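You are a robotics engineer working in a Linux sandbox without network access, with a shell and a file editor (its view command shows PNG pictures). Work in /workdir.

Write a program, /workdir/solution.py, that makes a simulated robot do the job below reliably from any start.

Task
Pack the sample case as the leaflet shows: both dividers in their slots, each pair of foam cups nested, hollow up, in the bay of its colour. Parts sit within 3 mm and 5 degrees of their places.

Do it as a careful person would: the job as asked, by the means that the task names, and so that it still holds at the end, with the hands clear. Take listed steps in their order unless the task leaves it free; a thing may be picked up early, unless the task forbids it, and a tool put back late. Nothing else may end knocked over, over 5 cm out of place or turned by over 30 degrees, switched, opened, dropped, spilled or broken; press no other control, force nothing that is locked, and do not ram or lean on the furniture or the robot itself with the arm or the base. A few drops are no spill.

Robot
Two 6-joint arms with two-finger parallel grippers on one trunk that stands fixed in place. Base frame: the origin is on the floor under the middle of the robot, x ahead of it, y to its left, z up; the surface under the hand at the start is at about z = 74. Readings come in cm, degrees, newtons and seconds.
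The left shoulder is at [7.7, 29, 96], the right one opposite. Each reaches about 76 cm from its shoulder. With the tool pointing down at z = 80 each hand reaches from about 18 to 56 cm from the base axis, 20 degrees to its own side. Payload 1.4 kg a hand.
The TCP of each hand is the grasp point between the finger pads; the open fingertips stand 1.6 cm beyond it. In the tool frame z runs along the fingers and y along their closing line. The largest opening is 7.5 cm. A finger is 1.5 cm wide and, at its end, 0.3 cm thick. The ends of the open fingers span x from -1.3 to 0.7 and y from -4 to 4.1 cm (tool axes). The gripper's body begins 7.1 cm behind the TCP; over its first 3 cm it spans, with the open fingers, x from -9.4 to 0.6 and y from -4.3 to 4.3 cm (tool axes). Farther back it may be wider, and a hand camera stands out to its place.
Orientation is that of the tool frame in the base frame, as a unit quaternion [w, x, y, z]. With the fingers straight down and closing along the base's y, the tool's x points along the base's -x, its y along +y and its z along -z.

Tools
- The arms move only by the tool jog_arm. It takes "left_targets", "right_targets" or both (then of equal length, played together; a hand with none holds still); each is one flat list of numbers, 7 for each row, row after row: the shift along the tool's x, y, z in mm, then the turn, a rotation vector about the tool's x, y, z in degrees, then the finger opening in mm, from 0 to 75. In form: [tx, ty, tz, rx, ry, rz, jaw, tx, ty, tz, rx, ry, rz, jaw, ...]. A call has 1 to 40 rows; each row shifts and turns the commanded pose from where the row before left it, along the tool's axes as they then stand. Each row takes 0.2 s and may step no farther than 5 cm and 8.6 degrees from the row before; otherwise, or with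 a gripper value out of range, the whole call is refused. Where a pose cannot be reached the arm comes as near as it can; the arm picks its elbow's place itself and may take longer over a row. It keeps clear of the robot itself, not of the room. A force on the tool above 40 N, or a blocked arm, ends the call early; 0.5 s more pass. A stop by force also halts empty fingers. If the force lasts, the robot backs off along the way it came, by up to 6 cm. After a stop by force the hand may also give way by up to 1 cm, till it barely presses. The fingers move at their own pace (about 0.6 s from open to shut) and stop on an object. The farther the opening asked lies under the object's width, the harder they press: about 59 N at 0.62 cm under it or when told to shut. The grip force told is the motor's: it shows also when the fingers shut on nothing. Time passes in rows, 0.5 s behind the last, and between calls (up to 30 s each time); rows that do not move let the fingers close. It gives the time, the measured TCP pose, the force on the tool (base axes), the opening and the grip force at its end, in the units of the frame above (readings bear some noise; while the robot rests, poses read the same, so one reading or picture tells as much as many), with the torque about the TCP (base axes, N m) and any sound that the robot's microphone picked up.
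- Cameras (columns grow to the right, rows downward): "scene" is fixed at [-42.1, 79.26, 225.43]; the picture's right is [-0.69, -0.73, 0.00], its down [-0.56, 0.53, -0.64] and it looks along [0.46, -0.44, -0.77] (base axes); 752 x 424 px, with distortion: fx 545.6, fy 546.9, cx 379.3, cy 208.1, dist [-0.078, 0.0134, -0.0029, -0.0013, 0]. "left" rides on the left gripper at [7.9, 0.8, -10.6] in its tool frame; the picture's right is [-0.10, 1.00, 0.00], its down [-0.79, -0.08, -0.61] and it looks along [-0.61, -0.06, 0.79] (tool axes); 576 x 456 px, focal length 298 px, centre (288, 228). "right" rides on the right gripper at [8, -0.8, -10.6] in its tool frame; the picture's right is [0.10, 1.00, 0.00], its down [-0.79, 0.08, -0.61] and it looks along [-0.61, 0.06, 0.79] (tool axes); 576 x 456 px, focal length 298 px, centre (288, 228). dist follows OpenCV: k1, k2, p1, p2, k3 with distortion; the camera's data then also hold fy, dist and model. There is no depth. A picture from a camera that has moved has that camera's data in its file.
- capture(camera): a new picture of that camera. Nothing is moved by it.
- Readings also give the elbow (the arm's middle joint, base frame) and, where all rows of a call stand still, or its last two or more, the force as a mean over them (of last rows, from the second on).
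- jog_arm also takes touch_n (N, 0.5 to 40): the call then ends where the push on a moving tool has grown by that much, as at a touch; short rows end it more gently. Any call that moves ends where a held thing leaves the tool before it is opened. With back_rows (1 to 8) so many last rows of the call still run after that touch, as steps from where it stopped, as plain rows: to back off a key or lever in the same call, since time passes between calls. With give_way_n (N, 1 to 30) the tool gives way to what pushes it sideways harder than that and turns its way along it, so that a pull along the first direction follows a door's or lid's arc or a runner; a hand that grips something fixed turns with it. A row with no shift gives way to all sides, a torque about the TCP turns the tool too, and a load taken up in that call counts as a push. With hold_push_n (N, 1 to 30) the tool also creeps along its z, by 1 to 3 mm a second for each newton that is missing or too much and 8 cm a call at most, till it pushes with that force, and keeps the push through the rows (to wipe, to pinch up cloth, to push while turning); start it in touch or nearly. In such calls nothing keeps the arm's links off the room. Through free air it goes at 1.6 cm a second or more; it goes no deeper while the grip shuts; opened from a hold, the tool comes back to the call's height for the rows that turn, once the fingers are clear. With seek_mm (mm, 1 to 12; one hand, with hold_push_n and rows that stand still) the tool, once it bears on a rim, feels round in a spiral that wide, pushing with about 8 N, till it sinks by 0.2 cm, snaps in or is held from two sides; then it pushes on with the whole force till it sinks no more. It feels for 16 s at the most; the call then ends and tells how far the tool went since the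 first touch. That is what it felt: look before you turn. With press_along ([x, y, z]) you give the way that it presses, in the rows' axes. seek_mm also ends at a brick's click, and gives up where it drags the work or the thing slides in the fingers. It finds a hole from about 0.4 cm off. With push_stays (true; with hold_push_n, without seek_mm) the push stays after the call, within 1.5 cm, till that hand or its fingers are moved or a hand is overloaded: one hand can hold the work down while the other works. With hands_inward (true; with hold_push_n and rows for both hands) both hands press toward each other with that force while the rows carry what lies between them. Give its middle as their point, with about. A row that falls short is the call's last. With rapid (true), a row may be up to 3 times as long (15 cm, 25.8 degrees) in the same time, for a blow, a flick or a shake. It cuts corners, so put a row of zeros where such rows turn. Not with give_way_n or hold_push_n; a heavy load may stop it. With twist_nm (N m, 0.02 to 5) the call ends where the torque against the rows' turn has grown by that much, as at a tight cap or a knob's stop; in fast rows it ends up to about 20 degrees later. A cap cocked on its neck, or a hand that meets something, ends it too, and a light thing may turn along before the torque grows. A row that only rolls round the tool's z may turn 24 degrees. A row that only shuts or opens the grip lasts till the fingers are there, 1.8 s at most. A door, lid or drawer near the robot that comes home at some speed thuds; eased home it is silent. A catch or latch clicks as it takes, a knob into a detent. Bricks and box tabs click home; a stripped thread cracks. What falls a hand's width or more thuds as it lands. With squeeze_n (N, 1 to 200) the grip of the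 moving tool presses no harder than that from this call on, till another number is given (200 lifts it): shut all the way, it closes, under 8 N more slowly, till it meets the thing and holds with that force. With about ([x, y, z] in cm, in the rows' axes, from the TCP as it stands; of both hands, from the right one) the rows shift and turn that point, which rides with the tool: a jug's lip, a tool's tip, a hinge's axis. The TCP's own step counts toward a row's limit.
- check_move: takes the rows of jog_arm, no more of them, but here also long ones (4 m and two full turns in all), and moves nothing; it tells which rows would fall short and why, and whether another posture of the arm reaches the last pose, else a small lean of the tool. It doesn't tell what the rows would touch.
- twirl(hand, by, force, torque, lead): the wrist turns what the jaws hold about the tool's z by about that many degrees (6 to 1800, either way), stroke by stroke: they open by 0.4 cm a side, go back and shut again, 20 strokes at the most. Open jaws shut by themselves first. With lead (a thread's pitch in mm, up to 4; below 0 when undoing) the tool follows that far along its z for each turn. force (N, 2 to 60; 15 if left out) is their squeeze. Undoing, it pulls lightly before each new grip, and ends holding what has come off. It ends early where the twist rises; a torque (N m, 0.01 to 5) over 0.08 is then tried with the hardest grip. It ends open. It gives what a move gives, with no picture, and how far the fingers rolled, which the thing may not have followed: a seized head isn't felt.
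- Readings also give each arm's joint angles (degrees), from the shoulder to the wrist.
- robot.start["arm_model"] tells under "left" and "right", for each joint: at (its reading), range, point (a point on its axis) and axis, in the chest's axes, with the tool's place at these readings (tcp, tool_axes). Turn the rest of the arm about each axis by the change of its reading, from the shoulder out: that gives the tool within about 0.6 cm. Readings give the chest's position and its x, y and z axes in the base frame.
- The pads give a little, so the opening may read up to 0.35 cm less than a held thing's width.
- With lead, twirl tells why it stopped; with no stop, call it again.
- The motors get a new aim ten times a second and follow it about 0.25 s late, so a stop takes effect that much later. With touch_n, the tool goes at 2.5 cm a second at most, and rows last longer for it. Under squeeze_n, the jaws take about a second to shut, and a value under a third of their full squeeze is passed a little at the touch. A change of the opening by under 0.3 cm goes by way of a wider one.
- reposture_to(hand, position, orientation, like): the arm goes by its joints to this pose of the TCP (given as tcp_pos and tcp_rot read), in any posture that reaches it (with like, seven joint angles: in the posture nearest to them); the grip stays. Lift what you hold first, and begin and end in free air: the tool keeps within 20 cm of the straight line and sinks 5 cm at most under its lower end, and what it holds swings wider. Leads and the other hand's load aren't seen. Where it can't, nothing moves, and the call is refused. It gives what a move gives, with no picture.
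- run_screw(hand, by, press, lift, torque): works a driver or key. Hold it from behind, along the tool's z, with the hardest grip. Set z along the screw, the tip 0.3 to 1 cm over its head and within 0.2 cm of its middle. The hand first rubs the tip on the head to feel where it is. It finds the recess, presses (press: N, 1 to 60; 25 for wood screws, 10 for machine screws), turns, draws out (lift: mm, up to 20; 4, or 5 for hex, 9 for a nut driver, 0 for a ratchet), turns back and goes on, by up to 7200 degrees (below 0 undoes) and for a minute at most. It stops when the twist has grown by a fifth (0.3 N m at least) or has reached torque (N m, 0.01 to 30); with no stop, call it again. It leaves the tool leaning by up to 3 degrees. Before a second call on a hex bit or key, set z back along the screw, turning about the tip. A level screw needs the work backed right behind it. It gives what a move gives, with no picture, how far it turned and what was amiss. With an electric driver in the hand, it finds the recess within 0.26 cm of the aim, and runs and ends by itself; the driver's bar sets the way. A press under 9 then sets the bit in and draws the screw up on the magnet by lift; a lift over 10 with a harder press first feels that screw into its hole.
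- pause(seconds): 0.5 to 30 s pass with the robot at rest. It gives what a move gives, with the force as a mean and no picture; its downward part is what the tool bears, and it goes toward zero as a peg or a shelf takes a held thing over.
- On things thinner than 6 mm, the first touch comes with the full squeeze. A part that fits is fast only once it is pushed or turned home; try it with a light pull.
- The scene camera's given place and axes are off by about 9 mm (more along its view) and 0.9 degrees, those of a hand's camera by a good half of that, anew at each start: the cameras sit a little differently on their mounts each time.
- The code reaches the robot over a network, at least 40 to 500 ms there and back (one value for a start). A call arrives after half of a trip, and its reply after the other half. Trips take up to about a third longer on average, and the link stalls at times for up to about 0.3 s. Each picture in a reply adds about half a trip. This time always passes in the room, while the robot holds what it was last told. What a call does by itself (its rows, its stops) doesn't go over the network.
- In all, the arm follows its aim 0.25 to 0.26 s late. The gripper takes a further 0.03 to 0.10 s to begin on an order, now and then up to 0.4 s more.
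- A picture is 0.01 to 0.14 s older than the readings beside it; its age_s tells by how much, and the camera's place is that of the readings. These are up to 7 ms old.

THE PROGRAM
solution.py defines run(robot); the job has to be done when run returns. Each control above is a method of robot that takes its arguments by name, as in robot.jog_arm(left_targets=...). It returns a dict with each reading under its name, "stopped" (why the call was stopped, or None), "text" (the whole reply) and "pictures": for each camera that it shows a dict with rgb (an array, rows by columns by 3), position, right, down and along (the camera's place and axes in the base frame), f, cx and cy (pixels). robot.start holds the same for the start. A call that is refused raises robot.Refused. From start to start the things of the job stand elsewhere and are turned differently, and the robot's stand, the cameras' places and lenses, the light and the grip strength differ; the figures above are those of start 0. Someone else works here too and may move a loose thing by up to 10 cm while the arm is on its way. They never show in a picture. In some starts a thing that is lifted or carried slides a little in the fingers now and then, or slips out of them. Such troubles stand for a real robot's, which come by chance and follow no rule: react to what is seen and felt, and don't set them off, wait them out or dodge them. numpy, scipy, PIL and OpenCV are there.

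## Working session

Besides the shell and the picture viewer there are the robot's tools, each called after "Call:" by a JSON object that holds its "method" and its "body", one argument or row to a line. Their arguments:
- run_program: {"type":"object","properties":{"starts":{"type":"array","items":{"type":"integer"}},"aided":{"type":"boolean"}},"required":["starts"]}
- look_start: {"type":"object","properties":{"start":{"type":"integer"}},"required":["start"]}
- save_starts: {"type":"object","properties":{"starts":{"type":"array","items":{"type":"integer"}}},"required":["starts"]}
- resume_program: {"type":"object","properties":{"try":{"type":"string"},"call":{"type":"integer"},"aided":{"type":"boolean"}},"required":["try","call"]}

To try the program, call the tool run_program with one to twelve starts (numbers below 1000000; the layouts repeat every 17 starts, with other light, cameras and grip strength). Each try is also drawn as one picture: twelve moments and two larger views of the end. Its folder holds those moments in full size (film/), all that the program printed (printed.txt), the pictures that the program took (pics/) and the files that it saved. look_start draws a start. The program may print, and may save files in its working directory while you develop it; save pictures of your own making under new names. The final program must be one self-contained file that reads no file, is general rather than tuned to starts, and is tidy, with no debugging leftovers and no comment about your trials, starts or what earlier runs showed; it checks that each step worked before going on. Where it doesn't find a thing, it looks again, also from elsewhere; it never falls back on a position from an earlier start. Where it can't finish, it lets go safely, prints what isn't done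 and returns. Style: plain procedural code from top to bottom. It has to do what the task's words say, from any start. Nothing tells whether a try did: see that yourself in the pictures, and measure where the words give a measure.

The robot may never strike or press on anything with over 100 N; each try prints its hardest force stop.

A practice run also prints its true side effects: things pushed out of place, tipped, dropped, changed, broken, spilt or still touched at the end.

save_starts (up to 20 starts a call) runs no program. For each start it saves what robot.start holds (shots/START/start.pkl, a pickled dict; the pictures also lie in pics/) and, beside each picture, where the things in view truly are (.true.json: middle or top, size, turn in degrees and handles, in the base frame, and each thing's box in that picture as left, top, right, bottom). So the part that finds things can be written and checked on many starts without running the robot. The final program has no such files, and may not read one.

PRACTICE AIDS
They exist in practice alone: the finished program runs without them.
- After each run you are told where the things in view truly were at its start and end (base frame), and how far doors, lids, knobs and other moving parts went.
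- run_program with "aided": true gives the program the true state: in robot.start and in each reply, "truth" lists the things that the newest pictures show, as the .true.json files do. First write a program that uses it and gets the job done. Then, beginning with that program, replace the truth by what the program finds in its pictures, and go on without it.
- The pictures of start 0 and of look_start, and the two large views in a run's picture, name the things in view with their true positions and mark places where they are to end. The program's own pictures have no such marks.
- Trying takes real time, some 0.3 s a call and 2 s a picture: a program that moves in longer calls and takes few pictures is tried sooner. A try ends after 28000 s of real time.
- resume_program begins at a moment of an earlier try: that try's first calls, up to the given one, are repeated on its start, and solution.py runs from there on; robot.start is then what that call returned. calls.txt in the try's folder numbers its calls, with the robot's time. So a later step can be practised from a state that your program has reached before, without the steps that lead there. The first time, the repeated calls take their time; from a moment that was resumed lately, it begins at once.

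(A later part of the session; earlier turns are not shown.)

```bash
cd /workdir/dev; cat p8_grip.py p9_track.py
```

```text
# ---------------------------------------------------------------- choosing grips

LEAN = 33.0
# How far the fingers open to take a thing and the least gap to other things that goes with it, from roomy to tight.
OPENINGS = {'cup': ((2.0, 0.25), (0.85, -0.03), (0.85, -0.2)),
            'divider': ((1.5, 0.25), (1.1, 0.2), (1.1, 0.0), (0.9, -0.2), (0.9, -0.4))}
LOOSE, SHUT, SECOND_WALL = 0.85, 0.5, 0.3
HEADROOM = {'cup': 0.9, 'divider': 7.0}


def cup_grips(depth, thicker):
    """Tool poses in a cup's frame that pinch its rim to the given depth, the poses once the cup has swung round to lie
    flat between the pads, and their costs."""
    azimuth, flip, twist = grid(np.arange(0, 360, 3), [0, 180], [0, 10, 20])
    wall = turn(z=azimuth) @ shift(0, 4.97, 3.62) @ turn(x=180 - LEAN) @ shift(y=-thicker / 2) @ turn(z=flip)
    grips = wall @ shift(z=depth - twist / 105) @ turn(y=-twist) @ shift(-0.08, 0, -TIP)
    way = np.cos(np.radians(flip))
    swing = turn(2.6 * way, twist / 20 - 1, way * (0.26 * twist - 5.2))
    return grips, grips @ shift(z=1.1) @ swing @ shift(z=-1.1), twist / (100 * depth ** 2)


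def divider_grips():
    """Tool poses in a standing divider's frame, the poses once it hangs free between the pads, and their costs."""
    along, flip, pitch, lean, way = grid([-6, -4.5, -3, -1.5, 1.5, 3, 4.5, 6], [0, 180], [-20, -10, 0, 10, 20],
                                         [0, 8, 14, 17, 20, 23, 26], [-1, 1])
    top = shift(along, 0, PLATE[2] - np.interp(lean, [0, 20], [1.0, 0.45]))
    hand = turn(z=flip) @ turn(y=180 - pitch) @ shift(0.3, 0, -0.8)
    holds = top @ hand
    end_unseen = inverse(holds)[:, 0, 3] > 0
    cost = np.abs(np.abs(along) - 3) / 12 + np.abs(pitch) / 40 + lean * (1 / 4 + np.abs(along) / 40) + end_unseen
    return top @ turn(x=way * lean) @ hand, holds, cost


def eased(thing, T, tools):
    """Where the tools go once they have shut on the thing at T. One that leans against a divider rights itself, and
    tips the divider toward it as far as the clips allow, so that nothing jams."""
    if thing['kind'] == 'cup':
        return tools
    local = inverse(T) @ tools @ shift(z=0.8)
    lean = np.degrees(np.arctan(local[..., 2, 1] / local[..., 1, 1]))
    tipped = np.clip(lean, -8, 8)
    return T @ nudged(local, stack(0, -tipped / 16, 0, -np.clip(lean - tipped, -10, 10), 0, 0)) @ shift(z=-0.8)


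def backed(T, height=CLUTTER_TOP + 1.2):
    """The tool drawn back along its fingers until their tips stand at the given height."""
    tip = T[..., 2, 3] + TIP * T[..., 2, 2]
    return T @ shift(z=-np.maximum(height - tip, 2) / np.maximum(-T[..., 2, 2], 0.4))


def way_up(world, thing, T):
    """Three shifts that take a thing from T up into free air, out from the platform's edge if it stands near that."""
    skin = apply(T, SKIN[thing['kind']])
    first, margin = (0.4, 1.2) if thing['kind'] == 'cup' else (2.8, 3.5)
    away = max(0, apply(world['platform'] @ PLATFORM[0], PLATFORM[1])[0] + margin - skin[:, 0].min())
    rise = max(CLUTTER_TOP + HEADROOM[thing['kind']] - skin[:, 2].min(), first + 0.4)
    return shift([0, away, away], 0, [first, first + 0.2, rise])


def release_tools(thing, goal, holds):
    """Tool poses for letting go at the goal. A cup for the floor is tipped a little, which keeps the fingers off the
    bay's walls. One that goes into another stays high enough for the outer finger to clear the lower one's rim."""
    if thing['kind'] == 'divider':
        return shift(z=0.05) @ place_of(goal) @ holds
    tips = apply(holds, finger_section(TIP, 0, 1)[[0, 2]])
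    if goal['layer']:
        depth = (stack(CUP_RADIUS - length(tips[..., :2]), CUP_TOP - tips[..., 2]) @ [0.545, 0.839]).max(-1)
        return shift(z=np.clip((depth + 0.2) / 0.839 - NESTED, 0.28, 0.7)) @ place_of(goal) @ holds
    outward = unit(tips.mean(-2) * [1, 1, 0])
    return shift(z=0.18) @ place_of(goal) @ shift(z=1) @ turn(2 * outward[..., 1], -2 * outward[..., 0]) @ shift(z=-1) @ holds


def nested_with(world, thing, T):
    """The other cups that stand under or over the thing at T: their walls have about the same centre."""
    centre = apply(T, CUP_BALL * UP)
    return [t for t in world['things'] if t['kind'] == thing['kind'] == 'cup' and t is not thing and t['pose'] is not None
            and length(apply(place_of(t), CUP_BALL * UP) - centre) < 3.5]


def rating(world, arm, thing, T, tools, width, enough):
    """Cost of taking or leaving the thing at T with each of the tool poses: infinite without reach or room there, on
    the way that the open fingers take, and on the way with the thing."""
    touched = [thing] + nested_with(world, thing, T)
    empty = np.stack([tools, tools @ shift(z=-1), backed(tools)], axis=1)
    laden = np.concatenate([[np.eye(4)], way_up(world, thing, T)]) @ eased(thing, T, tools)[:, None]
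    reads = reading_for(arm, np.concatenate([empty, laden], axis=1))
    room = joint_room(arm, reads).min(1)
    gap = np.full(len(tools), -1.0)
    some = room > (3 if enough > -0.1 else 1.5)
    if some.any():
        gap[some] = clearance(world, arm, tools[some], width, touched)
        some &= gap > enough
    if some.any():
        gap[some] = np.minimum(clearance(world, arm, empty[some], width, touched).min(1),
                               clearance(world, arm, laden[some], SHUT, touched).min(1))
    cost = np.maximum(0, 1 - room / 18) ** 2 * 3 + np.maximum(0, 1 - gap / (0.4 + 3 * max(enough, 0))) * 2
    stretch = np.maximum(0, 55 - posture(arm, reads[:, 0])[:, 2]) / 22
    return np.where(gap > enough, cost + stretch ** 2, np.inf)


def goal_rating(world, arm, thing, goal, holds, width, enough):
    return rating(world, arm, thing, place_of(goal), release_tools(thing, goal, holds), width, enough)


def held_rating(world, arm, goal, enough):
    return goal_rating(world, arm, arm['thing'], goal, inverse(arm['thing']['pose'])[None], arm['loose'], enough)[0]


def best_move(world, thing, goals, opening, pair=False):
    """The cheapest way to take a thing, or a nested pair by both its walls, to one of the goals; or None.
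    Grips that have failed before cost extra, and so do those close to the rim of a cup that is to stay."""
    start, (width, enough), thicker = place_of(thing), opening, SECOND_WALL * pair
    staying = [] if pair else nested_with(world, thing, start)
    depth = 1.0 if pair else 0.42 if staying else 0.56 if any(goal['layer'] for goal in goals) else 0.72
    grips, holds, base = cup_grips(depth, thicker) if thing['kind'] == 'cup' else divider_grips()
    for failed in thing['failed']:
        distance, angle = apart(grips, failed)
        base = base + 2 * ((distance < 2) & (angle < 30))
    for cup in staying:
        above = apply(inverse(place_of(cup)) @ start @ grips, finger_section(TIP, 0, 1))[..., 2].min(-1) - CUP_TOP
        base = base + 6 * np.clip(0.4 - above, 0, 1)
    best = dict(cost=np.inf, thing=thing, width=width + thicker, loose=LOOSE + thicker)
    for arm in world['arms']:
        taking = base + rating(world, arm, thing, start, start @ grips, best['width'], enough)
        some = np.flatnonzero(np.isfinite(taking))
        for goal in goals if len(some) else ():
            cost = taking[some] + goal_rating(world, arm, thing, goal, holds[some], best['loose'], 0.0)
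            if cost.min() < best['cost']:
                k = some[cost.argmin()]
                best.update(cost=cost.min(), arm=arm, grip=grips[k], hold=holds[k])
    return best if np.isfinite(best['cost']) else None


def over_case(world, T):
    return np.abs(apply(inverse(world['case']['pose']), T[:3, 3])[:2]).max() < CASE_OUT


def twin(world, thing):
    """The other thing of the same colour, if there is one."""
    return next((t for t in world['things'] if t['name'] == thing['name'] and t is not thing), None)


def covered(world, thing):
    """Whether the second divider lies across this one, or another cup in it."""
    T = place_of(thing)
    if thing['kind'] == 'divider':
        return any(t['carrier'] is world['case'] for t in world['things'][1:2] if t is not thing)
    return any(not is_held(cup) and place_of(cup)[2, 3] > T[2, 3] for cup in nested_with(world, thing, T))


def places_of(world, thing, follow=0.7):
    """Where the thing belongs in the case; either end may point either way. A cup whose twin is packed belongs in
    that, and follows it by a share of its miss."""
    other = twin(world, thing)
    layer = int(other is not None and bool(other['packed']))
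    if thing['kind'] == 'divider':
        place = shift(z=FLOOR + PLATE[2]) @ turn(z=DIVIDERS[thing['name']]['yaw'])
    else:
        middle = BAYS[thing['bay'], :2]
        if layer:
            middle = middle + follow * (apply(other['pose'], 2.5 * UP)[:2] - middle)
        place = shift(*middle, FLOOR + NESTED * layer) @ turn(z=90)
    return [dict(pose=place @ turn(z=yaw), carrier=world['case'], layer=layer) for yaw in (0, 180)]


def nearest_place(world, thing):
    return min(places_of(world, thing, 0), key=lambda goal: apart(place_of(thing), place_of(goal))[1])


def onward_cost(world, thing, spot):
    """What it would cost to bring the thing to its place once it stands at the spot."""
    now = dict(thing)
    thing.update(pose=spot['pose'], carrier=None)
    move = best_move(world, thing, places_of(world, thing), OPENINGS[thing['kind']][0])
    thing.update(now)
    return 10 if move is None else min(move['cost'], 10)


def free_spots(world, thing):
    """Goals on the board where a cup can wait, the roomiest ones close to where it is."""
    spots = apply(world['home'], stack(*grid(np.arange(-14, 7, 2), np.arange(-38, 39, 2)), 0))
    boxes, cups = solids(world, [thing])
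    room = distance_to(spots + 3.5 * UP, boxes + [(world['platform'] @ shift(z=-3) @ PLATFORM[0], PLATFORM[1])], cups, -20)
    inside = np.abs(apply(inverse(world['case']['pose']), spots)[:, :2]).max(1) < CASE_OUT
    clips = np.abs(apply(inverse(world['home']), spots)[:, 1]) < 15
    cost = length((spots - place_of(thing)[:3, 3])[:, :2]) / 10 - np.minimum(room, 9)
    cost[inside | clips | (room < 6) | (thing['kind'] != 'cup')] = np.inf
    goals = []
    for _ in range(3):
        if np.isfinite(cost).any():
            spot = spots[cost.argmin()]
            goals += [dict(pose=shift(*spot[:2]) @ turn(z=yaw), carrier=None, layer=0) for yaw in range(0, 360, 45)]
            cost[length(spots - spot) < 12] = np.inf
    return goals


# ---------------------------------------------------------------- keeping track of things

AIMED_AT, ACCEPTED = 0.23, 0.3


def make_things():
    """A thing's pose is None while it is missing. `packed` is None until it has been inspected where it now is."""
    things = [dict(kind='divider', name=name) for name in DIVIDERS]
    things += [dict(kind='cup', name=name, bay=bay) for bay, name in enumerate(BAY_NAMES) for _ in (0, 1)]
    return [dict(thing, pose=None, carrier=None, last=None, packed=None, failed=[], retries=0) for thing in things]


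def called(thing):
    return f"{thing['name']} {thing['kind']}"


def lose(thing):
    thing.update(last=place_of(thing)[:3, 3], pose=None, carrier=None, packed=None)


def mistrust(world, thing):
    """Have a thing looked for again before it is next touched."""
    if thing['carrier'] is world['case']:
        thing['packed'] = None
    else:
        lose(thing)


def bay_of(view, fit):
    """The bay whose colour disc is most like the cup that was fitted."""
    return np.argmin(length((fit['tone'] + [0.12, 0, 0] - view['discs']) * [0.6, 1, 1]))


def has_colour(view, fit, thing):
    return thing['kind'] == 'divider' or bay_of(view, fit) == thing['bay']


def merit(fit):
    return fit['good'] * fit['share'] * fit['count']


def fit_thing(world, views, T, weight, thing, reaches=NARROW):
    if thing['kind'] == 'cup':
        fit = fit_cup(world, views, T, weight, thing, reaches)
        return dict(fit, good=good_cup(fit, 35, 0.58 if is_held(thing) else 0.7))
    fit = fit_divider(world, views, T, weight, thing, reaches)
    return dict(fit, good=good_divider(fit, 12))


def sight_case(world, view):
    """The case's pose as this picture shows it, or None if it is not about where it was."""
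    fits = []
    for x, y, wide in ((0, 0, ()), (0, 0, (20, 14, 10)), (0.4, 0, ()), (-0.4, 0, ()), (0, 0.4, ()), (0, -0.4, ())):
        T = levelled(world['case']['pose']) @ shift(x, y)
        fits.append(fit_case(world, view, T, wide + (7, 5, 3, 2, 2), loose([0.3, 0.3, 0.2], [0.4, 0.4, 0.7])))
        if fits[-1]['least'] > 0.72:
            break
    fit = max(fits, key=lambda fit: fit['count'] * (1.1 if fit is fits[0] else 1))
    log('   case', offset(fit['pose'], world['case']['pose']), fit['count'], fit['share'], fit['least'], len(fits))
    return fit['pose'] if fit['share'] > 0.6 and fit['least'] > 0.35 else None


def at_rest(world, view, fit, cup):
    """A cup's pose from its fit; one that is nearly level is taken to stand on its foot."""
    T = fit['pose']
    if tilt_of(T) < 7:
        T = levelled(T @ shift(z=CUP_TOP), T[2, 3])
        T = fit_cup(world, [view], T, loose([0.5, 0.5, 0.3], [0.1, 0.1, 5]), cup, (4, 3, 2))['pose']
    return T


def notice(world, view):
    """Note the cups and the missing dividers that the picture shows."""
    fits = cups_in(world, view)
    if any(t['packed'] for t in world['things']) and any(t['pose'] is None for t in world['things'][2:]):
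        for bay in apply(world['case']['pose'], BAYS):
            fit = fallen_cup(world, view, bay) if in_sight(view, ring(3, CASE_TOP, 6) + bay).any() else None
            if fit and tilt_of(fit['pose']) > 15:
                fits = [f for f in fits if length((f['pose'] - fit['pose'])[:3] @ [0, 0, CUP_TOP, 1]) > 3] + [fit]
    for fit in fits:
        pair = [t for t in world['things'] if t.get('bay') == bay_of(view, fit)]
        distances = [5 if t['pose'] is None else length(place_of(t)[:3, 3] - fit['pose'][:3, 3]) for t in pair]
        for distance, k in sorted(zip(distances, range(2))):
            cup = pair[k]
            if cup['carrier'] is None:
                put(cup, at_rest(world, view, fit, cup))
                log('   noticed', cup['name'], distance, cup['pose'][:3, 3], tilt_of(cup['pose']))
            if cup['carrier'] is None or distance < 4:
                break
    for divider in world['things'][:2]:
        fit = divider_in(world, view, divider) if divider['pose'] is None else None
        if fit:
            put(divider, fit['pose'])
            log('   noticed', divider['name'], fit['pose'][:3, 3], heading(fit['pose']), tilt_of(fit['pose']))


def look_at(world, target, slants=(0, 10, 20, 30, 40), distances=(30, 34), toward=None):
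    """A picture of the target, taken by a free hand and, if given, looking about toward that heading; or None."""
    distance, slant, yaw, twist = grid(distances, slants, np.arange(-180, 180, 15), [0, 20, -20])
    askew = wrap(yaw, 90) / 80 if toward is None else wrap(yaw - toward) / 40
    penalty = np.abs(slant - slants[0]) / 25 + np.abs(distance - distances[0]) / 20 + np.abs(askew)
    for arm in world['arms'] if target[1] > 0 else world['arms'][::-1]:
        poses = viewpoints(arm, target, distance, slant, yaw, twist)
        if arm['thing'] is None and (joint_room(arm, reading_for(arm, poses)) > 5).any():
            take_over(world, arm)
            if travel(world, arm, best_first(world, arm, poses, penalty), jaw=0):
                return look(world, arm)
    return None


def measure_platform(world):
    """Find the dark front face of the robot's platform, under whose edge things may stand."""
    half, expected = PLATFORM[1], world['platform'] @ PLATFORM[0]
    edges = np.vstack([edge([half[0], -30, z], [half[0], 30, z], -np.sign(z) * UP, 0.4) for z in (half[2], -half[2])])
    for ahead, y in ((5, 5), (5, -5), (10, 8), (10, -8)):
        view = look_at(world, apply(expected, [half[0] + ahead, y, 0]), (30, 40, 20), toward=180)
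        if view is None:
            continue
        fits = [fit_edges(shift(x) @ expected, [view], lambda T, view, _: [(visible(view, moved_edges(T, edges)), -GREY, None)],
                          (8, 5, 3, 2), loose([1, 0.01, 0.3], [0.5, 0.01, 1])) for x in np.arange(-2, 2.1, 0.5)]
        fit = max(fits, key=lambda fit: fit['count'] * fit['share'])
        log('platform', fit['pose'][0, 3] - PLATFORM[0][0, 3], fit['count'], fit['share'], view['pose'][:3, 3], world['case']['pose'][0, 3])
        if convincing(fit, 60):
            world['platform'] = shift(fit['pose'][0, 3] - expected[0, 3]) @ world['platform']
            return


def survey(world, wanted, enough=all):
    """Look over the table until enough of the wanted things are found, first near where one was last."""
    spots = [(-16, 0), (-8, 24), (-11, 41), (8, 39), (-8, -24), (-11, -41), (8, -39), (8, 21), (8, -21), (0, 0)]
    spots = apply(world['home'], [(x, y, 2) for x, y in spots])
    for near in [thing['last'] for thing in wanted if thing['last'] is not None][:1]:
        spots = np.vstack([[near[0], near[1], 2], spots[np.argsort(length(spots - near))]])
    for slants, spot in itertools.product(((0, 10, 20, 30, 40), (40, 30, 20)), spots):
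        if enough(thing['pose'] is not None for thing in wanted):
            break
        view = look_at(world, spot, slants, (34, 30))
        if view is not None:
            notice(world, view)


def find_case(world):
    """Look at the case from above, and search for it if it has been moved. Gives the picture."""
    for x, y in ((0, 0), (0, 12), (0, -12), (-10, 0)):
        view = look_at(world, world['case']['pose'][:3, 3] + [x, y, 2], (15, 25, 35), (34, 30, 38))
        if view is not None:
            case = sight_case(world, view)
            if case is None:
                fit = search_case(world, view, 0)
                case = fit['pose'] if convincing(fit) else None
            if case is not None:
                world['case']['pose'] = case
                return view
    raise Trouble('the case is not to be seen')


def measure(world, view, thing):
    """The pose of a thing that the picture shows near where it was thought to be, or None."""
    before = place_of(thing)
    if thing['kind'] == 'divider' and top_shows(world, view, place_of(nearest_place(world, thing)), thing):
        return place_of(nearest_place(world, thing))
    fits = [fit_thing(world, [view], before, loose(0.4, 3), thing)]
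    if thing['kind'] == 'cup':
        fits[0]['good'] = good_cup(fits[0], 35, 0.62)
        if fits[0]['good'] * fits[0]['share'] < 0.8:
            fits += [fit_thing(world, [view], fit['pose'], loose(0.4, 3), thing) for fit in cups_in(world, view)
                     if length(fit['pose'][:3, 3] - before[:3, 3]) < 5.5]
    merits = [merit(fit) * (1.15 if fit is fits[0] else 1) if fit['good'] and has_colour(view, fit, thing) else 0 for fit in fits]
    log('   measured', called(thing), [(f['count'], round(f['share'], 2)) for f in fits])
    return fits[np.argmax(merits)]['pose'] if max(merits) else None


def sort_stack(world, cup):
    """A cup in the case shows by its height whether its twin stands under it, and by its wall's centre, where."""
    other, (x, y, z) = twin(world, cup), apply(cup['pose'], CUP_BALL * UP)
    under = any(t is other for t in nested_with(world, cup, place_of(cup))) and not is_held(other)
    if z > FLOOR + CUP_BALL + NESTED / 2 and (under or other['pose'] is None):
        yaw = heading(inverse(world['case']['pose']) @ place_of(other if under else cup))
        other.update(carrier=world['case'], pose=shift(x, y, FLOOR) @ turn(z=yaw))
    elif under:
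        lose(other)


def inspect(world, view, thing, limit=None):
    """Measure a thing in the case and note whether it sits within `limit` of its place; by default that is tight at
    first and wider with each retry. Tells whether the thing was seen."""
    limit = min(AIMED_AT + 0.015 * thing['retries'], ACCEPTED - 0.02) if limit is None else limit
    T = measure(world, view, thing)
    if T is None:
        log('INSPECT unseen', called(thing))
        return False
    put(thing, T, world['case'])
    if thing['kind'] == 'cup':
        sort_stack(world, thing)
    place = nearest_place(world, thing)
    goal = place_of(place)
    if thing['kind'] == 'divider':
        marks, extra = [[-9, 0, 2], [9, 0, 2]], 0.05
    elif place['layer']:
        marks, extra = np.outer([0, 1.8, CUP_BALL], UP), np.array([0.04, 0, 0])
    else:
        marks, extra = np.outer([2.5], UP), 0
    misses = apply(T, marks) - apply(goal, marks)
    misses = np.maximum(length(misses[:, :2]) - extra, np.abs(misses[:, 2]) - 0.1)
    thing['packed'] = bool(misses.max() < limit and (thing['kind'] == 'divider' or apart(T, goal)[1] < 2.1 + 8 * limit))
    for divider in world['things'][:2] if thing['packed'] and thing['kind'] == 'divider' else ():
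        if divider is thing or divider['carrier'] is world['case'] and covered(world, divider):
            divider.update(pose=nearest_place(world, divider)['pose'], packed=True)
    log('INSPECT', called(thing), place['layer'], thing['packed'], misses, offset(T, goal))
    return True


def inspect_closely(world, thing, limit=None):
    """Inspect a thing in the case from the side, from one viewpoint after another until it is seen."""
    middle = place_of(thing)[:3, 3]
    first = wrap(heading(place_of(thing)) + 70, 90) if thing['kind'] == 'divider' else -90 * np.sign(middle[1])
    for toward in first + np.array([0, 120, 240]):
        slants, distances = ((20, 30, 40), (21, 24, 28)) if thing['kind'] == 'cup' else ((35, 45, 25), (28, 32))
        view = look_at(world, middle + 2 * UP, slants, distances, toward)
        case = None if view is None else sight_case(world, view)
        if case is not None:
            world['case']['pose'] = case
            if inspect(world, view, thing, limit):
                return
    lose(thing)


def review(world):
    """Find the case anew, check what is packed and not covered, and note what else has got into the picture."""
    view = find_case(world)
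    exposed = [thing for thing in world['things'] if thing['packed'] and not covered(world, thing)]
    doubtful = [thing for thing in exposed if not (inspect(world, view, thing, ACCEPTED) and thing['packed'])]
    for thing in doubtful:
        inspect_closely(world, thing, ACCEPTED)
    if not all(thing['packed'] for thing in world['things']):
        notice(world, view)
```

```bash
cd /workdir/dev; cat pa_handle.py pb_main.py dbg.py
```

```text
# ---------------------------------------------------------------- handling

SQUEEZE = 15
# Widths that the shut jaws read: less than the first when empty, and between the others on one well taken wall.
EMPTY, THINNEST, THICKEST = 0.065, 0.105, 0.58


def sight_resting(world, arm, thing):
    """Look at a thing that the hand is about to take, and make sure that it is about where it was thought to be."""
    view, before = look(world, arm), place_of(thing)
    plays = [([0.6, 0.6, 0.3], [3, 3, 4])] if thing['kind'] == 'cup' else [([0.3, 0.4, 0.1], [lean, 0.3, 1]) for lean in (0.3, 4)]
    for play in plays:
        fit = max((fit_thing(world, [view], before, hinged(before, before, *play), thing, reaches) for reaches in (NARROW, BROAD)), key=merit)
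        if fit['good']:
            break
    log('   resting', thing['name'], offset(fit['pose'], before), fit['count'], fit['share'], fit['good'])
    if not fit['good']:
        mistrust(world, thing)
        raise Trouble(f'the {called(thing)} is not where it was')
    put(thing, fit['pose'], thing['carrier'])
    distance, angle = apart(fit['pose'], before)
    if distance > 1.0 or angle > 9:
        raise Trouble(f'the {called(thing)} has shifted')


def feel_held(arm, least=EMPTY):
    """Tell by the jaws' width whether the hand still holds its thing, and note its loss."""
    if arm['thing'] is not None and arm['width'] < least:
        lose(arm['thing'])
        arm['thing'] = None
        set_jaw(arm, 10 * LOOSE)
    return arm['thing'] is not None


def sight_held(world, arm, views):
    """Measure how the thing sits in the fingers. Its own hand's camera sees a divider only edge on."""
    thing, pads = arm['thing'], true_tool(arm) @ shift(0, 0, 1.1)
    edge_on = thing['kind'] == 'divider' and len(views) == 1
    if edge_on:
        play, slips = ([0.3, 0.15, 0.02], [0.2, 0.2, 1.5]), np.zeros((1, 6))
    elif thing['kind'] == 'divider':
        play = ([0.5, 0.15, 0.3], [2, 5, 2.5])
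        slips = stack(*grid([0, 0.7, -0.7], [0], [0, 0.5], [0], [0, 5, -5, 11, -11, 18, -18, 27, -27], [0]))
    else:
        play = ([0.5, 0.2, 0.3], [4, 5, 4])
        slips = stack(*grid([0], [0], [0], [0, 12, -12], [0, 11, -11, 24, -24, 40, -40], [0, 12, -12]))
    fits = []
    for slip in slips[np.argsort(length(slips * [12, 12, 12, 1, 1, 1]))]:
        T = pads @ nudged(np.eye(4), slip) @ inverse(pads) @ place_of(thing)
        fits.append(fit_thing(world, views, T, hinged(T, pads, *play), thing, BROAD if thing['kind'] == 'cup' else NARROW))
        if max(fit['good'] * fit['share'] for fit in fits) > 0.82 - 0.01 * len(fits):
            break
    fit = max(fits, key=merit)
    log('   held', thing['name'], hinged(fit['pose'], pads, 1, 1) @ offset(fit['pose'], place_of(thing)), fit['count'], fit['share'], fit['good'], len(fits), 'width', arm['width'])
    if not feel_held(arm, EMPTY if fit['good'] else THINNEST):
        raise Trouble(f'the {called(thing)} is not in the fingers')
    if fit['good']:
        put(thing, fit['pose'], arm)
    elif not edge_on:
        raise Trouble(f'the {called(thing)} cannot be made out in the fingers')


def grasp(world, move):
    """Shut the fingers on the thing with the planned grip. Gives the tool's pose there."""
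    arm, thing, grip = move['arm'], move['thing'], move['grip']
    log('move', called(thing), arm['hand'], move['cost'], move['width'])
    thing['failed'].append(grip)
    take_over(world, arm)
    if not travel(world, arm, backed(place_of(thing) @ grip), jaw=10 * move['width']):
        raise Trouble(f'there is no free way to the {called(thing)}')
    for back in (2, 0):
        sight_resting(world, arm, thing)
        tool = place_of(thing) @ grip @ shift(z=-back)
        firmly(slide(arm, tool, 0.8))
        settle(arm, tool, 0.12 if back else 0.05, 3)
    if apart(true_tool(arm), tool)[0] > 0.25:
        raise Trouble(f'the fingers do not get to the {called(thing)}')
    start = place_of(thing)
    set_jaw(arm, 0, squeeze_n=SQUEEZE)
    log('   at grip', offset(true_tool(arm), tool), arm['width'])
    if apart(eased(thing, start, tool), tool)[0] > 0.1:
        tool = eased(thing, start, tool)
        firmly(slide(arm, tool, 0.6))
        settle(arm, tool, 0.1, 3, 2)
        log('   eased', offset(true_tool(arm), tool), arm['width'])
    if not THINNEST < arm['width'] < THICKEST + move['loose'] - LOOSE:
        set_jaw(arm, 10 * move['width'])
        mistrust(world, thing)
        raise Trouble(f'the fingers did not shut on the {called(thing)} as they should')
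    thing.update(carrier=arm, pose=inverse(move['hold']), packed=None, origin=start)
    arm.update(thing=thing, loose=move['loose'])
    return tool


def lift_clear(world, arm, tool):
    """Raise the held thing from the tool's pose into free air."""
    for lift in way_up(world, arm['thing'], tool @ arm['thing']['pose']):
        firmly(slide(arm, lift @ tool, 1.0))
        settle(arm, lift @ tool, 0.35, 5, 2)
    jog(arm, rest=2)


def pick_up(world, move):
    """Take the thing and lift it clear."""
    arm, thing = move['arm'], move['thing']
    for cup in nested_with(world, thing, place_of(thing)):
        cup['packed'] = None
    lift_clear(world, arm, grasp(world, move))
    sight_held(world, arm, [look(world, arm)])


def tool_for(arm, goal, lift=np.eye(4)):
    """The tool pose that holds the thing ready to be let go at the goal, shifted by lift."""
    return lift @ release_tools(arm['thing'], goal, inverse(arm['thing']['pose']))


def post_watcher(world, arm, goal):
    """Bring the other hand's camera to where it sees the face of the divider that the arm is about to insert."""
    other, T = partner(world, arm), place_of(goal)
    distance, slant, yaw, twist = grid([26, 30, 34, 38], [40, 48, 56, 64], np.arange(-180, 180, 10), [0, 20, -20])
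    poses = viewpoints(other, T[:3, 3] + 3 * UP, distance, slant, yaw, twist)
    askew = np.abs(wrap(yaw - heading(T) - 90, 90))
    eyes = (poses @ other['seat'])[:, :3, 3]
    targets = apply(T, [[-11, 0, 4], [0, 0, 4], [11, 0, 4]])
    sights = targets + np.linspace(0.15, 1, 8)[:, None, None] * (eyes[:, None, None] - targets)
    balls, radii = arm_balls(arm, true_tool(arm))
    hidden = ((length(sights[..., None, :] - balls) - radii).min((1, 3)) < 1).sum(1)
    penalty = (askew / 35) ** 2 + distance / 12 + np.abs(slant - 56) / 25 + 2 * hidden
    clear = joint_room(other, reading_for(other, poses)) > 5
    clear[clear] = partner_gap(world, other, poses[clear], tool_for(arm, goal)) > 1.5
    if not travel(world, other, best_first(world, other, poses[clear], penalty[clear]), jaw=0):
        raise Trouble('the other hand finds no place to watch from')


def sight_work(world, arm, goal, watched=False):
    """Measure the case and the held thing anew, if `watched` with the other hand's camera as well."""
    views = [look(world, arm)]
    if goal['carrier'] is not None:
        case = sight_case(world, views[0])
        if case is None:
            raise Trouble('the case is not where it was')
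        world['case']['pose'] = case
    if watched:
        view = look(world, partner(world, arm))
        seen = sight_case(world, view)
        if seen is None:
            raise Trouble('the other hand does not see the case')
        views.append(dict(view, pose=world['case']['pose'] @ inverse(seen) @ view['pose']))
    sight_held(world, arm, views)


def steer(world, arm, goal, height, within, tries):
    """Bring the held thing to a height over its goal, and correct it by the pictures. Tells how far off it stays."""
    thing = arm['thing']
    divider = thing['kind'] == 'divider'
    for _ in range(tries):
        if not np.isfinite(held_rating(world, arm, goal, -0.2)):
            raise Trouble(f'the {called(thing)} has turned too far in the fingers')
        tool = tool_for(arm, goal, shift(z=height))
        firmly(slide(arm, tool, 0.8))
        settle(arm, tool, 0.5 * within, 11 if divider else 5, 8 if tries > 1 else 1)
        sight_work(world, arm, goal, divider)
        wanted = tool_for(arm, goal, shift(z=height)) @ thing['pose']
        skin = SKIN[thing['kind']]
        miss = length((apply(place_of(thing), skin) - apply(wanted, skin)) * [1, 1, 0.6]).max()
        log('   at', height, 'miss', miss, offset(place_of(thing), wanted), 'tool', offset(true_tool(arm), tool))
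        if miss < within:
            break
    return miss


def let_go(arm):
    """Open the fingers a little, if they hold something, and draw them out along themselves."""
    thing = arm['thing']
    if thing is not None:
        put(thing, place_of(thing))
        set_jaw(arm, 10 * arm['loose'])
        spy(arm)
        arm['thing'] = None
    tool = true_tool(arm)
    if tool[2, 3] + TIP * tool[2, 2] < CLUTTER_TOP + 0.6:
        slide(arm, tool @ shift(z=-1.6), 0.5)
        slide(arm, backed(tool))
        jog(arm, rest=1)


def release(world, arm, goal):
    """Let the held thing go at the goal, and see how a cup sits there."""
    thing = arm['thing']
    let_go(arm)
    thing.update(pose=goal['pose'], carrier=goal['carrier'])
    if goal['carrier'] is not None and thing['kind'] == 'cup':
        view = look(world, arm)
        case = sight_case(world, view)
        if case is not None:
            world['case']['pose'] = case
            if inspect(world, view, thing) and not thing['packed']:
                thing['packed'] = None


def lower_cup(world, arm, goal):
    for height, within, tries in ((0.7, 0.2, 2), (0, 0.1, 5)):
        within = within if goal['carrier'] else 0.3
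        if steer(world, arm, goal, height, within, tries) > 3 * within:
            raise Trouble(f"the {called(arm['thing'])} does not get down to its place")
    log('   release', offset(true_tool(arm), tool_for(arm, goal)), 'lift', (tool_for(arm, goal) @ arm['thing']['pose'])[2, 3] - place_of(goal)[2, 3], 'gap', clearance(world, arm, true_tool(arm), arm['loose'], [t for t in world['things'] if t['name'] == arm['thing']['name']]), 'az', unit((true_tool(arm) - place_of(goal))[:2, 3]))


def set_down(world, arm, goal):
    """Carry the held thing to the goal, lower it under the cameras' watch and let it go."""
    thing = arm['thing']
    high = way_up(world, thing, place_of(goal))[-1]
    take_over(world, arm)
    if not travel(world, arm, tool_for(arm, goal, high)):
        raise Trouble(f'there is no free way for the {called(thing)}')
    sight_work(world, arm, goal)
    if thing['kind'] == 'divider':
        post_watcher(world, arm, goal)
        sight_work(world, arm, goal, True)
        for height, within, tries in ((4.85, 0.1, 6), (3.8, 0.25, 1), (1.8, 0.3, 1), (0, 0.2, 2)):
            if steer(world, arm, goal, height, within, tries) > 2 * within:
                raise Trouble(f'the {called(thing)} does not go into its slots')
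    else:
        steer(world, arm, goal, high[2, 3] - 1, 0.4, 2)
        lower_cup(world, arm, goal)
    release(world, arm, goal)
    if goal['carrier'] is not None:
        thing['failed'].pop()


def reseat(world, move, goal):
    """Shift a cup, or a nested pair, to the goal without taking it out of its bay."""
    arm = move['arm']
    tool = grasp(world, move)
    try:
        firmly(slide(arm, shift(z=0.5) @ tool, 0.5))
        sight_work(world, arm, goal)
        lower_cup(world, arm, goal)
        release(world, arm, goal)
    finally:
        let_go(arm)


# ---------------------------------------------------------------- the job

def due(world):
    """The things that can serve for the first step of the leaflet that is not done."""
    for divider in world['things'][:2]:
        if not divider['packed']:
            return [divider]
    for count, bay in itertools.product((2, 1), range(len(BAYS))):
        waiting = [t for t in world['things'] if t.get('bay') == bay and not t['packed']]
        if len(waiting) == count:
            return waiting
    return []


def topmost_stray(world):
    """The highest thing that lies in the case without being packed, or None."""
    strays = [t for t in world['things']
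              if not t['packed'] and t['pose'] is not None and not is_held(t) and over_case(world, place_of(t))]
    return max(strays, key=lambda thing: (not covered(world, thing), place_of(thing)[2, 3]), default=None)


def take(world, things):
    """Pick up one of the things with a grip for its place or, failing that, for a spot where it can be taken anew."""
    for opening, goals in itertools.product(OPENINGS[things[0]['kind']], (places_of, free_spots)):
        moves = [best_move(world, thing, goals(world, thing), opening) for thing in things]
        if any(moves):
            pick_up(world, min(filter(None, moves), key=lambda move: move['cost']))
            return
    raise Trouble(f'there is no grip for a {called(things[0])}')


def put_right(world, thing):
    """Reseat a cup that stands near its place, or a pair that is well nested. Anything else has to come out."""
    thing['retries'] += 1
    goal, pair = nearest_place(world, thing), bool(nested_with(world, thing, place_of(thing)))
    distance, angle = apart(place_of(thing), place_of(goal))
    near = distance < 1.2 and angle < (3.7 if pair else 15) and pair == bool(goal['layer'])
    if thing['kind'] == 'cup' and near and thing['retries'] % 4:
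        if pair:
            miss = apply(thing['pose'], 3.2 * UP) - BAYS[thing['bay']]
            goal.update(pose=shift(*-miss[:2]) @ thing['pose'], layer=0)
        for opening in OPENINGS['cup'][1:]:
            move = best_move(world, thing, [goal], opening, pair)
            if move:
                reseat(world, move, goal)
                return
    take(world, [thing])
    if any(t['pose'] is None for t in world['things']):
        review(world)


def deliver(world, arm):
    """Bring the held thing to its place. A cup is set down on the board instead if it is not its turn, if something
    has to come out of the case first, or if the grip does not allow its place."""
    thing = arm['thing']
    ready = thing['kind'] == 'divider' or topmost_stray(world) is None and any(t is thing for t in due(world))
    for enough, goals in itertools.product((-0.08, -0.18), (places_of(world, thing) * ready, free_spots(world, thing))):
        costs = np.array([held_rating(world, arm, goal, enough) for goal in goals])
        for k in np.flatnonzero(np.isfinite(costs)):
            costs[k] += onward_cost(world, thing, goals[k]) if goals[k]['carrier'] is None else 0
        log('   deliver', np.array(costs))
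        if np.isfinite(costs).any():
            set_down(world, arm, goals[np.argmin(costs)])
            return
    raise Trouble(f'the {called(thing)} cannot be set down as it is held')


def next_step(world):
    """Do the most pressing thing. Tells whether there was any."""
    holder = next((arm for arm in world['arms'] if arm['thing'] is not None), None)
    stray, wanted = topmost_stray(world), due(world)
    lost = [thing for thing in world['things'] if thing['pose'] is None and thing['last'] is not None]
    found = [thing for thing in wanted if thing['pose'] is not None]
    if stray is not None and stray['packed'] is None:
        inspect_closely(world, stray)
    elif lost:
        survey(world, lost)
        for thing in lost:
            thing['last'] = None
    elif holder is not None:
        deliver(world, holder)
    elif stray is not None:
        put_right(world, stray)
    elif found:
        take(world, found)
    elif wanted:
        survey(world, wanted, any)
        if all(thing['pose'] is None for thing in wanted):
            raise Trouble(f'a {called(wanted[0])} is not to be seen')
    return bool(wanted)


def get_clear(world):
    """Bring both hands up into free air, with what they still hold."""
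    for arm in world['arms']:
        jog(arm, rest=2)
        if not feel_held(arm):
            let_go(arm)
        elif place_of(arm['thing'])[2, 3] < CLUTTER_TOP + HEADROOM[arm['thing']['kind']]:
            lift_clear(world, arm, true_tool(arm))


def pack(world):
    """Work through the steps, taking stock after any trouble, until a last review finds everything in place."""
    troubles, shaken = [], False
    for _ in range(160):
        try:
            if shaken:
                get_clear(world)
                review(world)
                shaken = False
            if not next_step(world):
                review(world)
                if not due(world):
                    return
        except (Trouble, world['arms'][0]['robot'].Refused) as trouble:
            print(f'Trouble: {trouble}')
            log('TROUBLE', trouble)
            troubles, shaken = troubles + [str(trouble)], True
            if troubles.count(str(trouble)) > 5 or len(troubles) > 25:
                raise
    raise Trouble('the parts do not come to sit in their places')


def put_back(world, arm):
    """Lower what the hand holds where it was taken from, or else where it is, until it nearly touches, and let go."""
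    thing = arm['thing']
    travel(world, arm, way_up(world, thing, thing['origin'])[-1] @ thing['origin'] @ inverse(thing['pose']))
    skin = apply(place_of(thing), SKIN[thing['kind']])
    drop = max(distance_to(skin, *solids(world, [thing])).min() - 0.2, 0)
    slide(arm, shift(z=-drop) @ true_tool(arm), 0.5, touch_n=20)
    let_go(arm)


def give_up(world):
    """Leave the hands empty and clear, as far as that can be done."""
    for arm in world['arms']:
        try:
            if feel_held(arm):
                put_back(world, arm)
            let_go(arm)
        except (Trouble, arm['robot'].Refused) as trouble:
            print(f'Trouble: {trouble}')
            set_jaw(arm, 20 * LOOSE)


def run(robot):
    world = make_world(robot)
    things = make_things()
    try:
        learn_arms(world)
        measure_platform(world)
        world['things'] = things
        survey(world, things)
        pack(world)
        print('The case is packed.')
    except (Trouble, robot.Refused) as trouble:
        give_up(world)
        print(f'Stopped: {trouble}. Not packed:', ', '.join(called(thing) for thing in things if not thing['packed']))


import pickle as _pk, time as _time
np.set_printoptions(precision=2, suppress=True, linewidth=200)
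_LOG = open('log.txt', 'w')
_VIEWS = []
def log(*a):
    print(*[round(x, 2) if isinstance(x, float) else x for x in a], file=_LOG, flush=True)
def _snap(world):
    import copy
    w = dict(world, arms=[{k: v for k, v in a.items()} for a in world['arms']])
    robots = [a['robot'] for a in world['arms']]
    for a in world['arms']: a['robot'] = None
    w = copy.deepcopy(world)
    for a, r in zip(world['arms'], robots): a['robot'] = r
    return w
_N = [0]
def look(world, arm):
    import inspect as _insp
    reply = arm['robot'].capture(camera=arm['hand'])
    picture = reply['pictures'][arm['hand']]
    who = '<'.join(f.function for f in _insp.stack()[1:4])
    _pk.dump(dict(world=_snap(world), hand=arm['hand'], picture=picture, who=who, truth=reply.get('truth')), open('view%03d.pkl' % _N[0], 'wb'))
    log('[view %d]' % _N[0], arm['hand'], who)
    world['truth'] = reply.get('truth')
    _N[0] += 1
    return make_view(world, arm, picture)
_JOGS = []
_jog = jog
def jog(arm, path=(), jaw=None, rest=0, **options):
    before = arm['read']
    out = _jog(arm, path, jaw, rest, **options)
    aim = path[-1] if len(path) else before
    _JOGS.append((_N[0], arm['hand'], len(path), rest, posture(arm, before), posture(arm, aim), posture(arm, arm['read']), before, aim, arm['read']))
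    if len(_JOGS) % 50 == 0:
        _pk.dump(_JOGS, open('jogs.pkl', 'wb'))
    return out
def spy(arm):
    reply = arm['robot'].capture(camera=arm['hand'])
    _pk.dump(reply.get('truth'), open('spy%03d.pkl' % _N[0], 'wb'))
```

```bash
cd /workdir; cat dev/sumr.sh; for s in 101 109; do echo == $s; grep -n -B12 -A6 "did not shut" runs/023_start$s/log.txt | cut -c1-220; done
```

```text
#!/bin/bash
cd /workdir/runs; for r in $1*; do echo "== $r"; grep -n "^move\|TROUBLE\|INSPECT.*False\|unseen" $r/log.txt | cut -c1-80 | awk -F: '{printf "%s:%s | ", $1,$2} END {print ""}' | sed 's/move //g; s/ cup//g; s/ divider//g; s/ 2.0 |/ |/g; s/left/L/g; s/right/R/g'; done
== 101
328-   at 0 miss 0.03 [ 0.02  0.01  0.01  0.07  0.01 -0.02] tool [ 0.01 -0.02 -0.    0.04 -0.05 -0.06]
329-   release [ 0.03  0.    0.01  0.07  0.01 -0.02] lift 0.18 gap 0.32 az [0.67 0.74]
330-[view 102] left release<set_down<deliver
331-   case [ 0.19  0.21  0.06 -0.02 -0.05  0.24] 205 0.95 0.92 1
332-   measured white cup [(np.int64(96), np.float64(0.94))]
333-INSPECT white cup 0 True [0.08] [-0.02  0.07 -0.04 -0.03 -0.16  0.98]
334-move black cup left 0.64 2.0
335-[view 103] left sight_resting<grasp<pick_up
336-   resting black [-0.08 -0.03  0.09  0.28  0.19 -0.11] 151 0.94 True
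337-[view 104] left sight_resting<grasp<pick_up
338-   resting black [ 0.09 -0.04  0.06  0.13 -0.26 -0.01] 128 0.93 True
339-   at grip [ 0.11 -0.07  0.    0.05 -0.38 -0.09] 0.06
340:TROUBLE the fingers did not shut on the black cup as they should
341-[view 105] left look_at<find_case<review
342-   case [-0.02 -0.02 -0.05 -0.13 -0.05 -0.01] 393 0.97 0.89 1
343-INSPECT yellow divider 0 True [-0.05 -0.05] [0. 0. 0. 0. 0. 0.]
344-   measured black cup [(np.int64(125), np.float64(0.84))]
345-INSPECT black cup 0 True [0.09] [-0.01 -0.03 -0.02 -0.18 -1.77 -0.69]
346-   measured pink cup [(np.int64(140), np.float64(0.89))]
== 109
323-   at 0 miss 0.07 [ 0.01 -0.02  0.06  0.26 -0.08 -0.26] tool [ 0.04  0.02  0.02  0.19  0.12 -0.16]
324-   release [ 0.02 -0.02  0.07  0.26 -0.08 -0.26] lift 0.28 gap 0.48 az [-0.73  0.68]
325-[view 100] left release<set_down<deliver
326-   case [ 0.    0.03  0.06  0.03  0.01 -0.02] 156 0.84 0.79 1
327-   measured black cup [(np.int64(103), np.float64(0.95))]
328-INSPECT black cup 1 True [0.02 0.05 0.07] [-0.04 -0.05 -0.09 -0.84 -0.37 -0.4 ]
329-move pink cup left 2.16 2.0
330-[view 101] left sight_resting<grasp<pick_up
331-   resting pink [-0.23 -0.03  0.11  0.39  0.23 -0.25] 144 0.94 True
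332-[view 102] left sight_resting<grasp<pick_up
333-   resting pink [ 0.08 -0.05  0.05 -0.   -0.17 -0.16] 141 0.93 True
334-   at grip [ 0.23  0.08  0.06  0.22 -0.59 -0.31] 0.09
335:TROUBLE the fingers did not shut on the pink cup as they should
336-[view 103] left look_at<find_case<review
337-   case [ 0.03 -0.17  0.    0.1  -0.26 -0.06] 340 0.94 0.91 1
338-INSPECT yellow divider 0 True [-0.05 -0.05] [0. 0. 0. 0. 0. 0.]
339-   measured black cup [(np.int64(105), np.float64(0.87))]
340-INSPECT black cup 1 True [0.13 0.13 0.15] [-0.1  -0.14  0.03 -2.21 -0.39 -0.93]
341-   measured pink cup [(np.int64(141), np.float64(0.92))]
```

```bash
cd /workdir; for r in runs/02[0-3]_*; do grep -h TROUBLE $r/log.txt; done | sed -E 's/(black|pink|beige|white) cup/X cup/' | sort | uniq -c | sort -rn
```

```text
     15 TROUBLE the X cup is not where it was
     13 TROUBLE the case is not where it was
     10 TROUBLE the fingers did not shut on the X cup as they should
      3 TROUBLE the X cup is not in the fingers
      3 TROUBLE the X cup has turned too far in the fingers
      3 TROUBLE the X cup does not get down to its place
      2 TROUBLE the yellow divider is not where it was
      2 TROUBLE the yellow divider does not go into its slots
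      2 TROUBLE the fingers do not get to the X cup
      1 TROUBLE the yellow divider is not in the fingers
      1 TROUBLE the fingers do not get to the yellow divider
      1 TROUBLE the X cup has shifted
      1 TROUBLE an arm did not get where it was sent (stopped in row 8 (right hand): the held thing left the tool; the commanded pose is now the measured one)
      1 TROUBLE an arm did not get where it was sent (stopped in row 7 (left hand): the held thing left the tool; the commanded pose is now the measured one)
```

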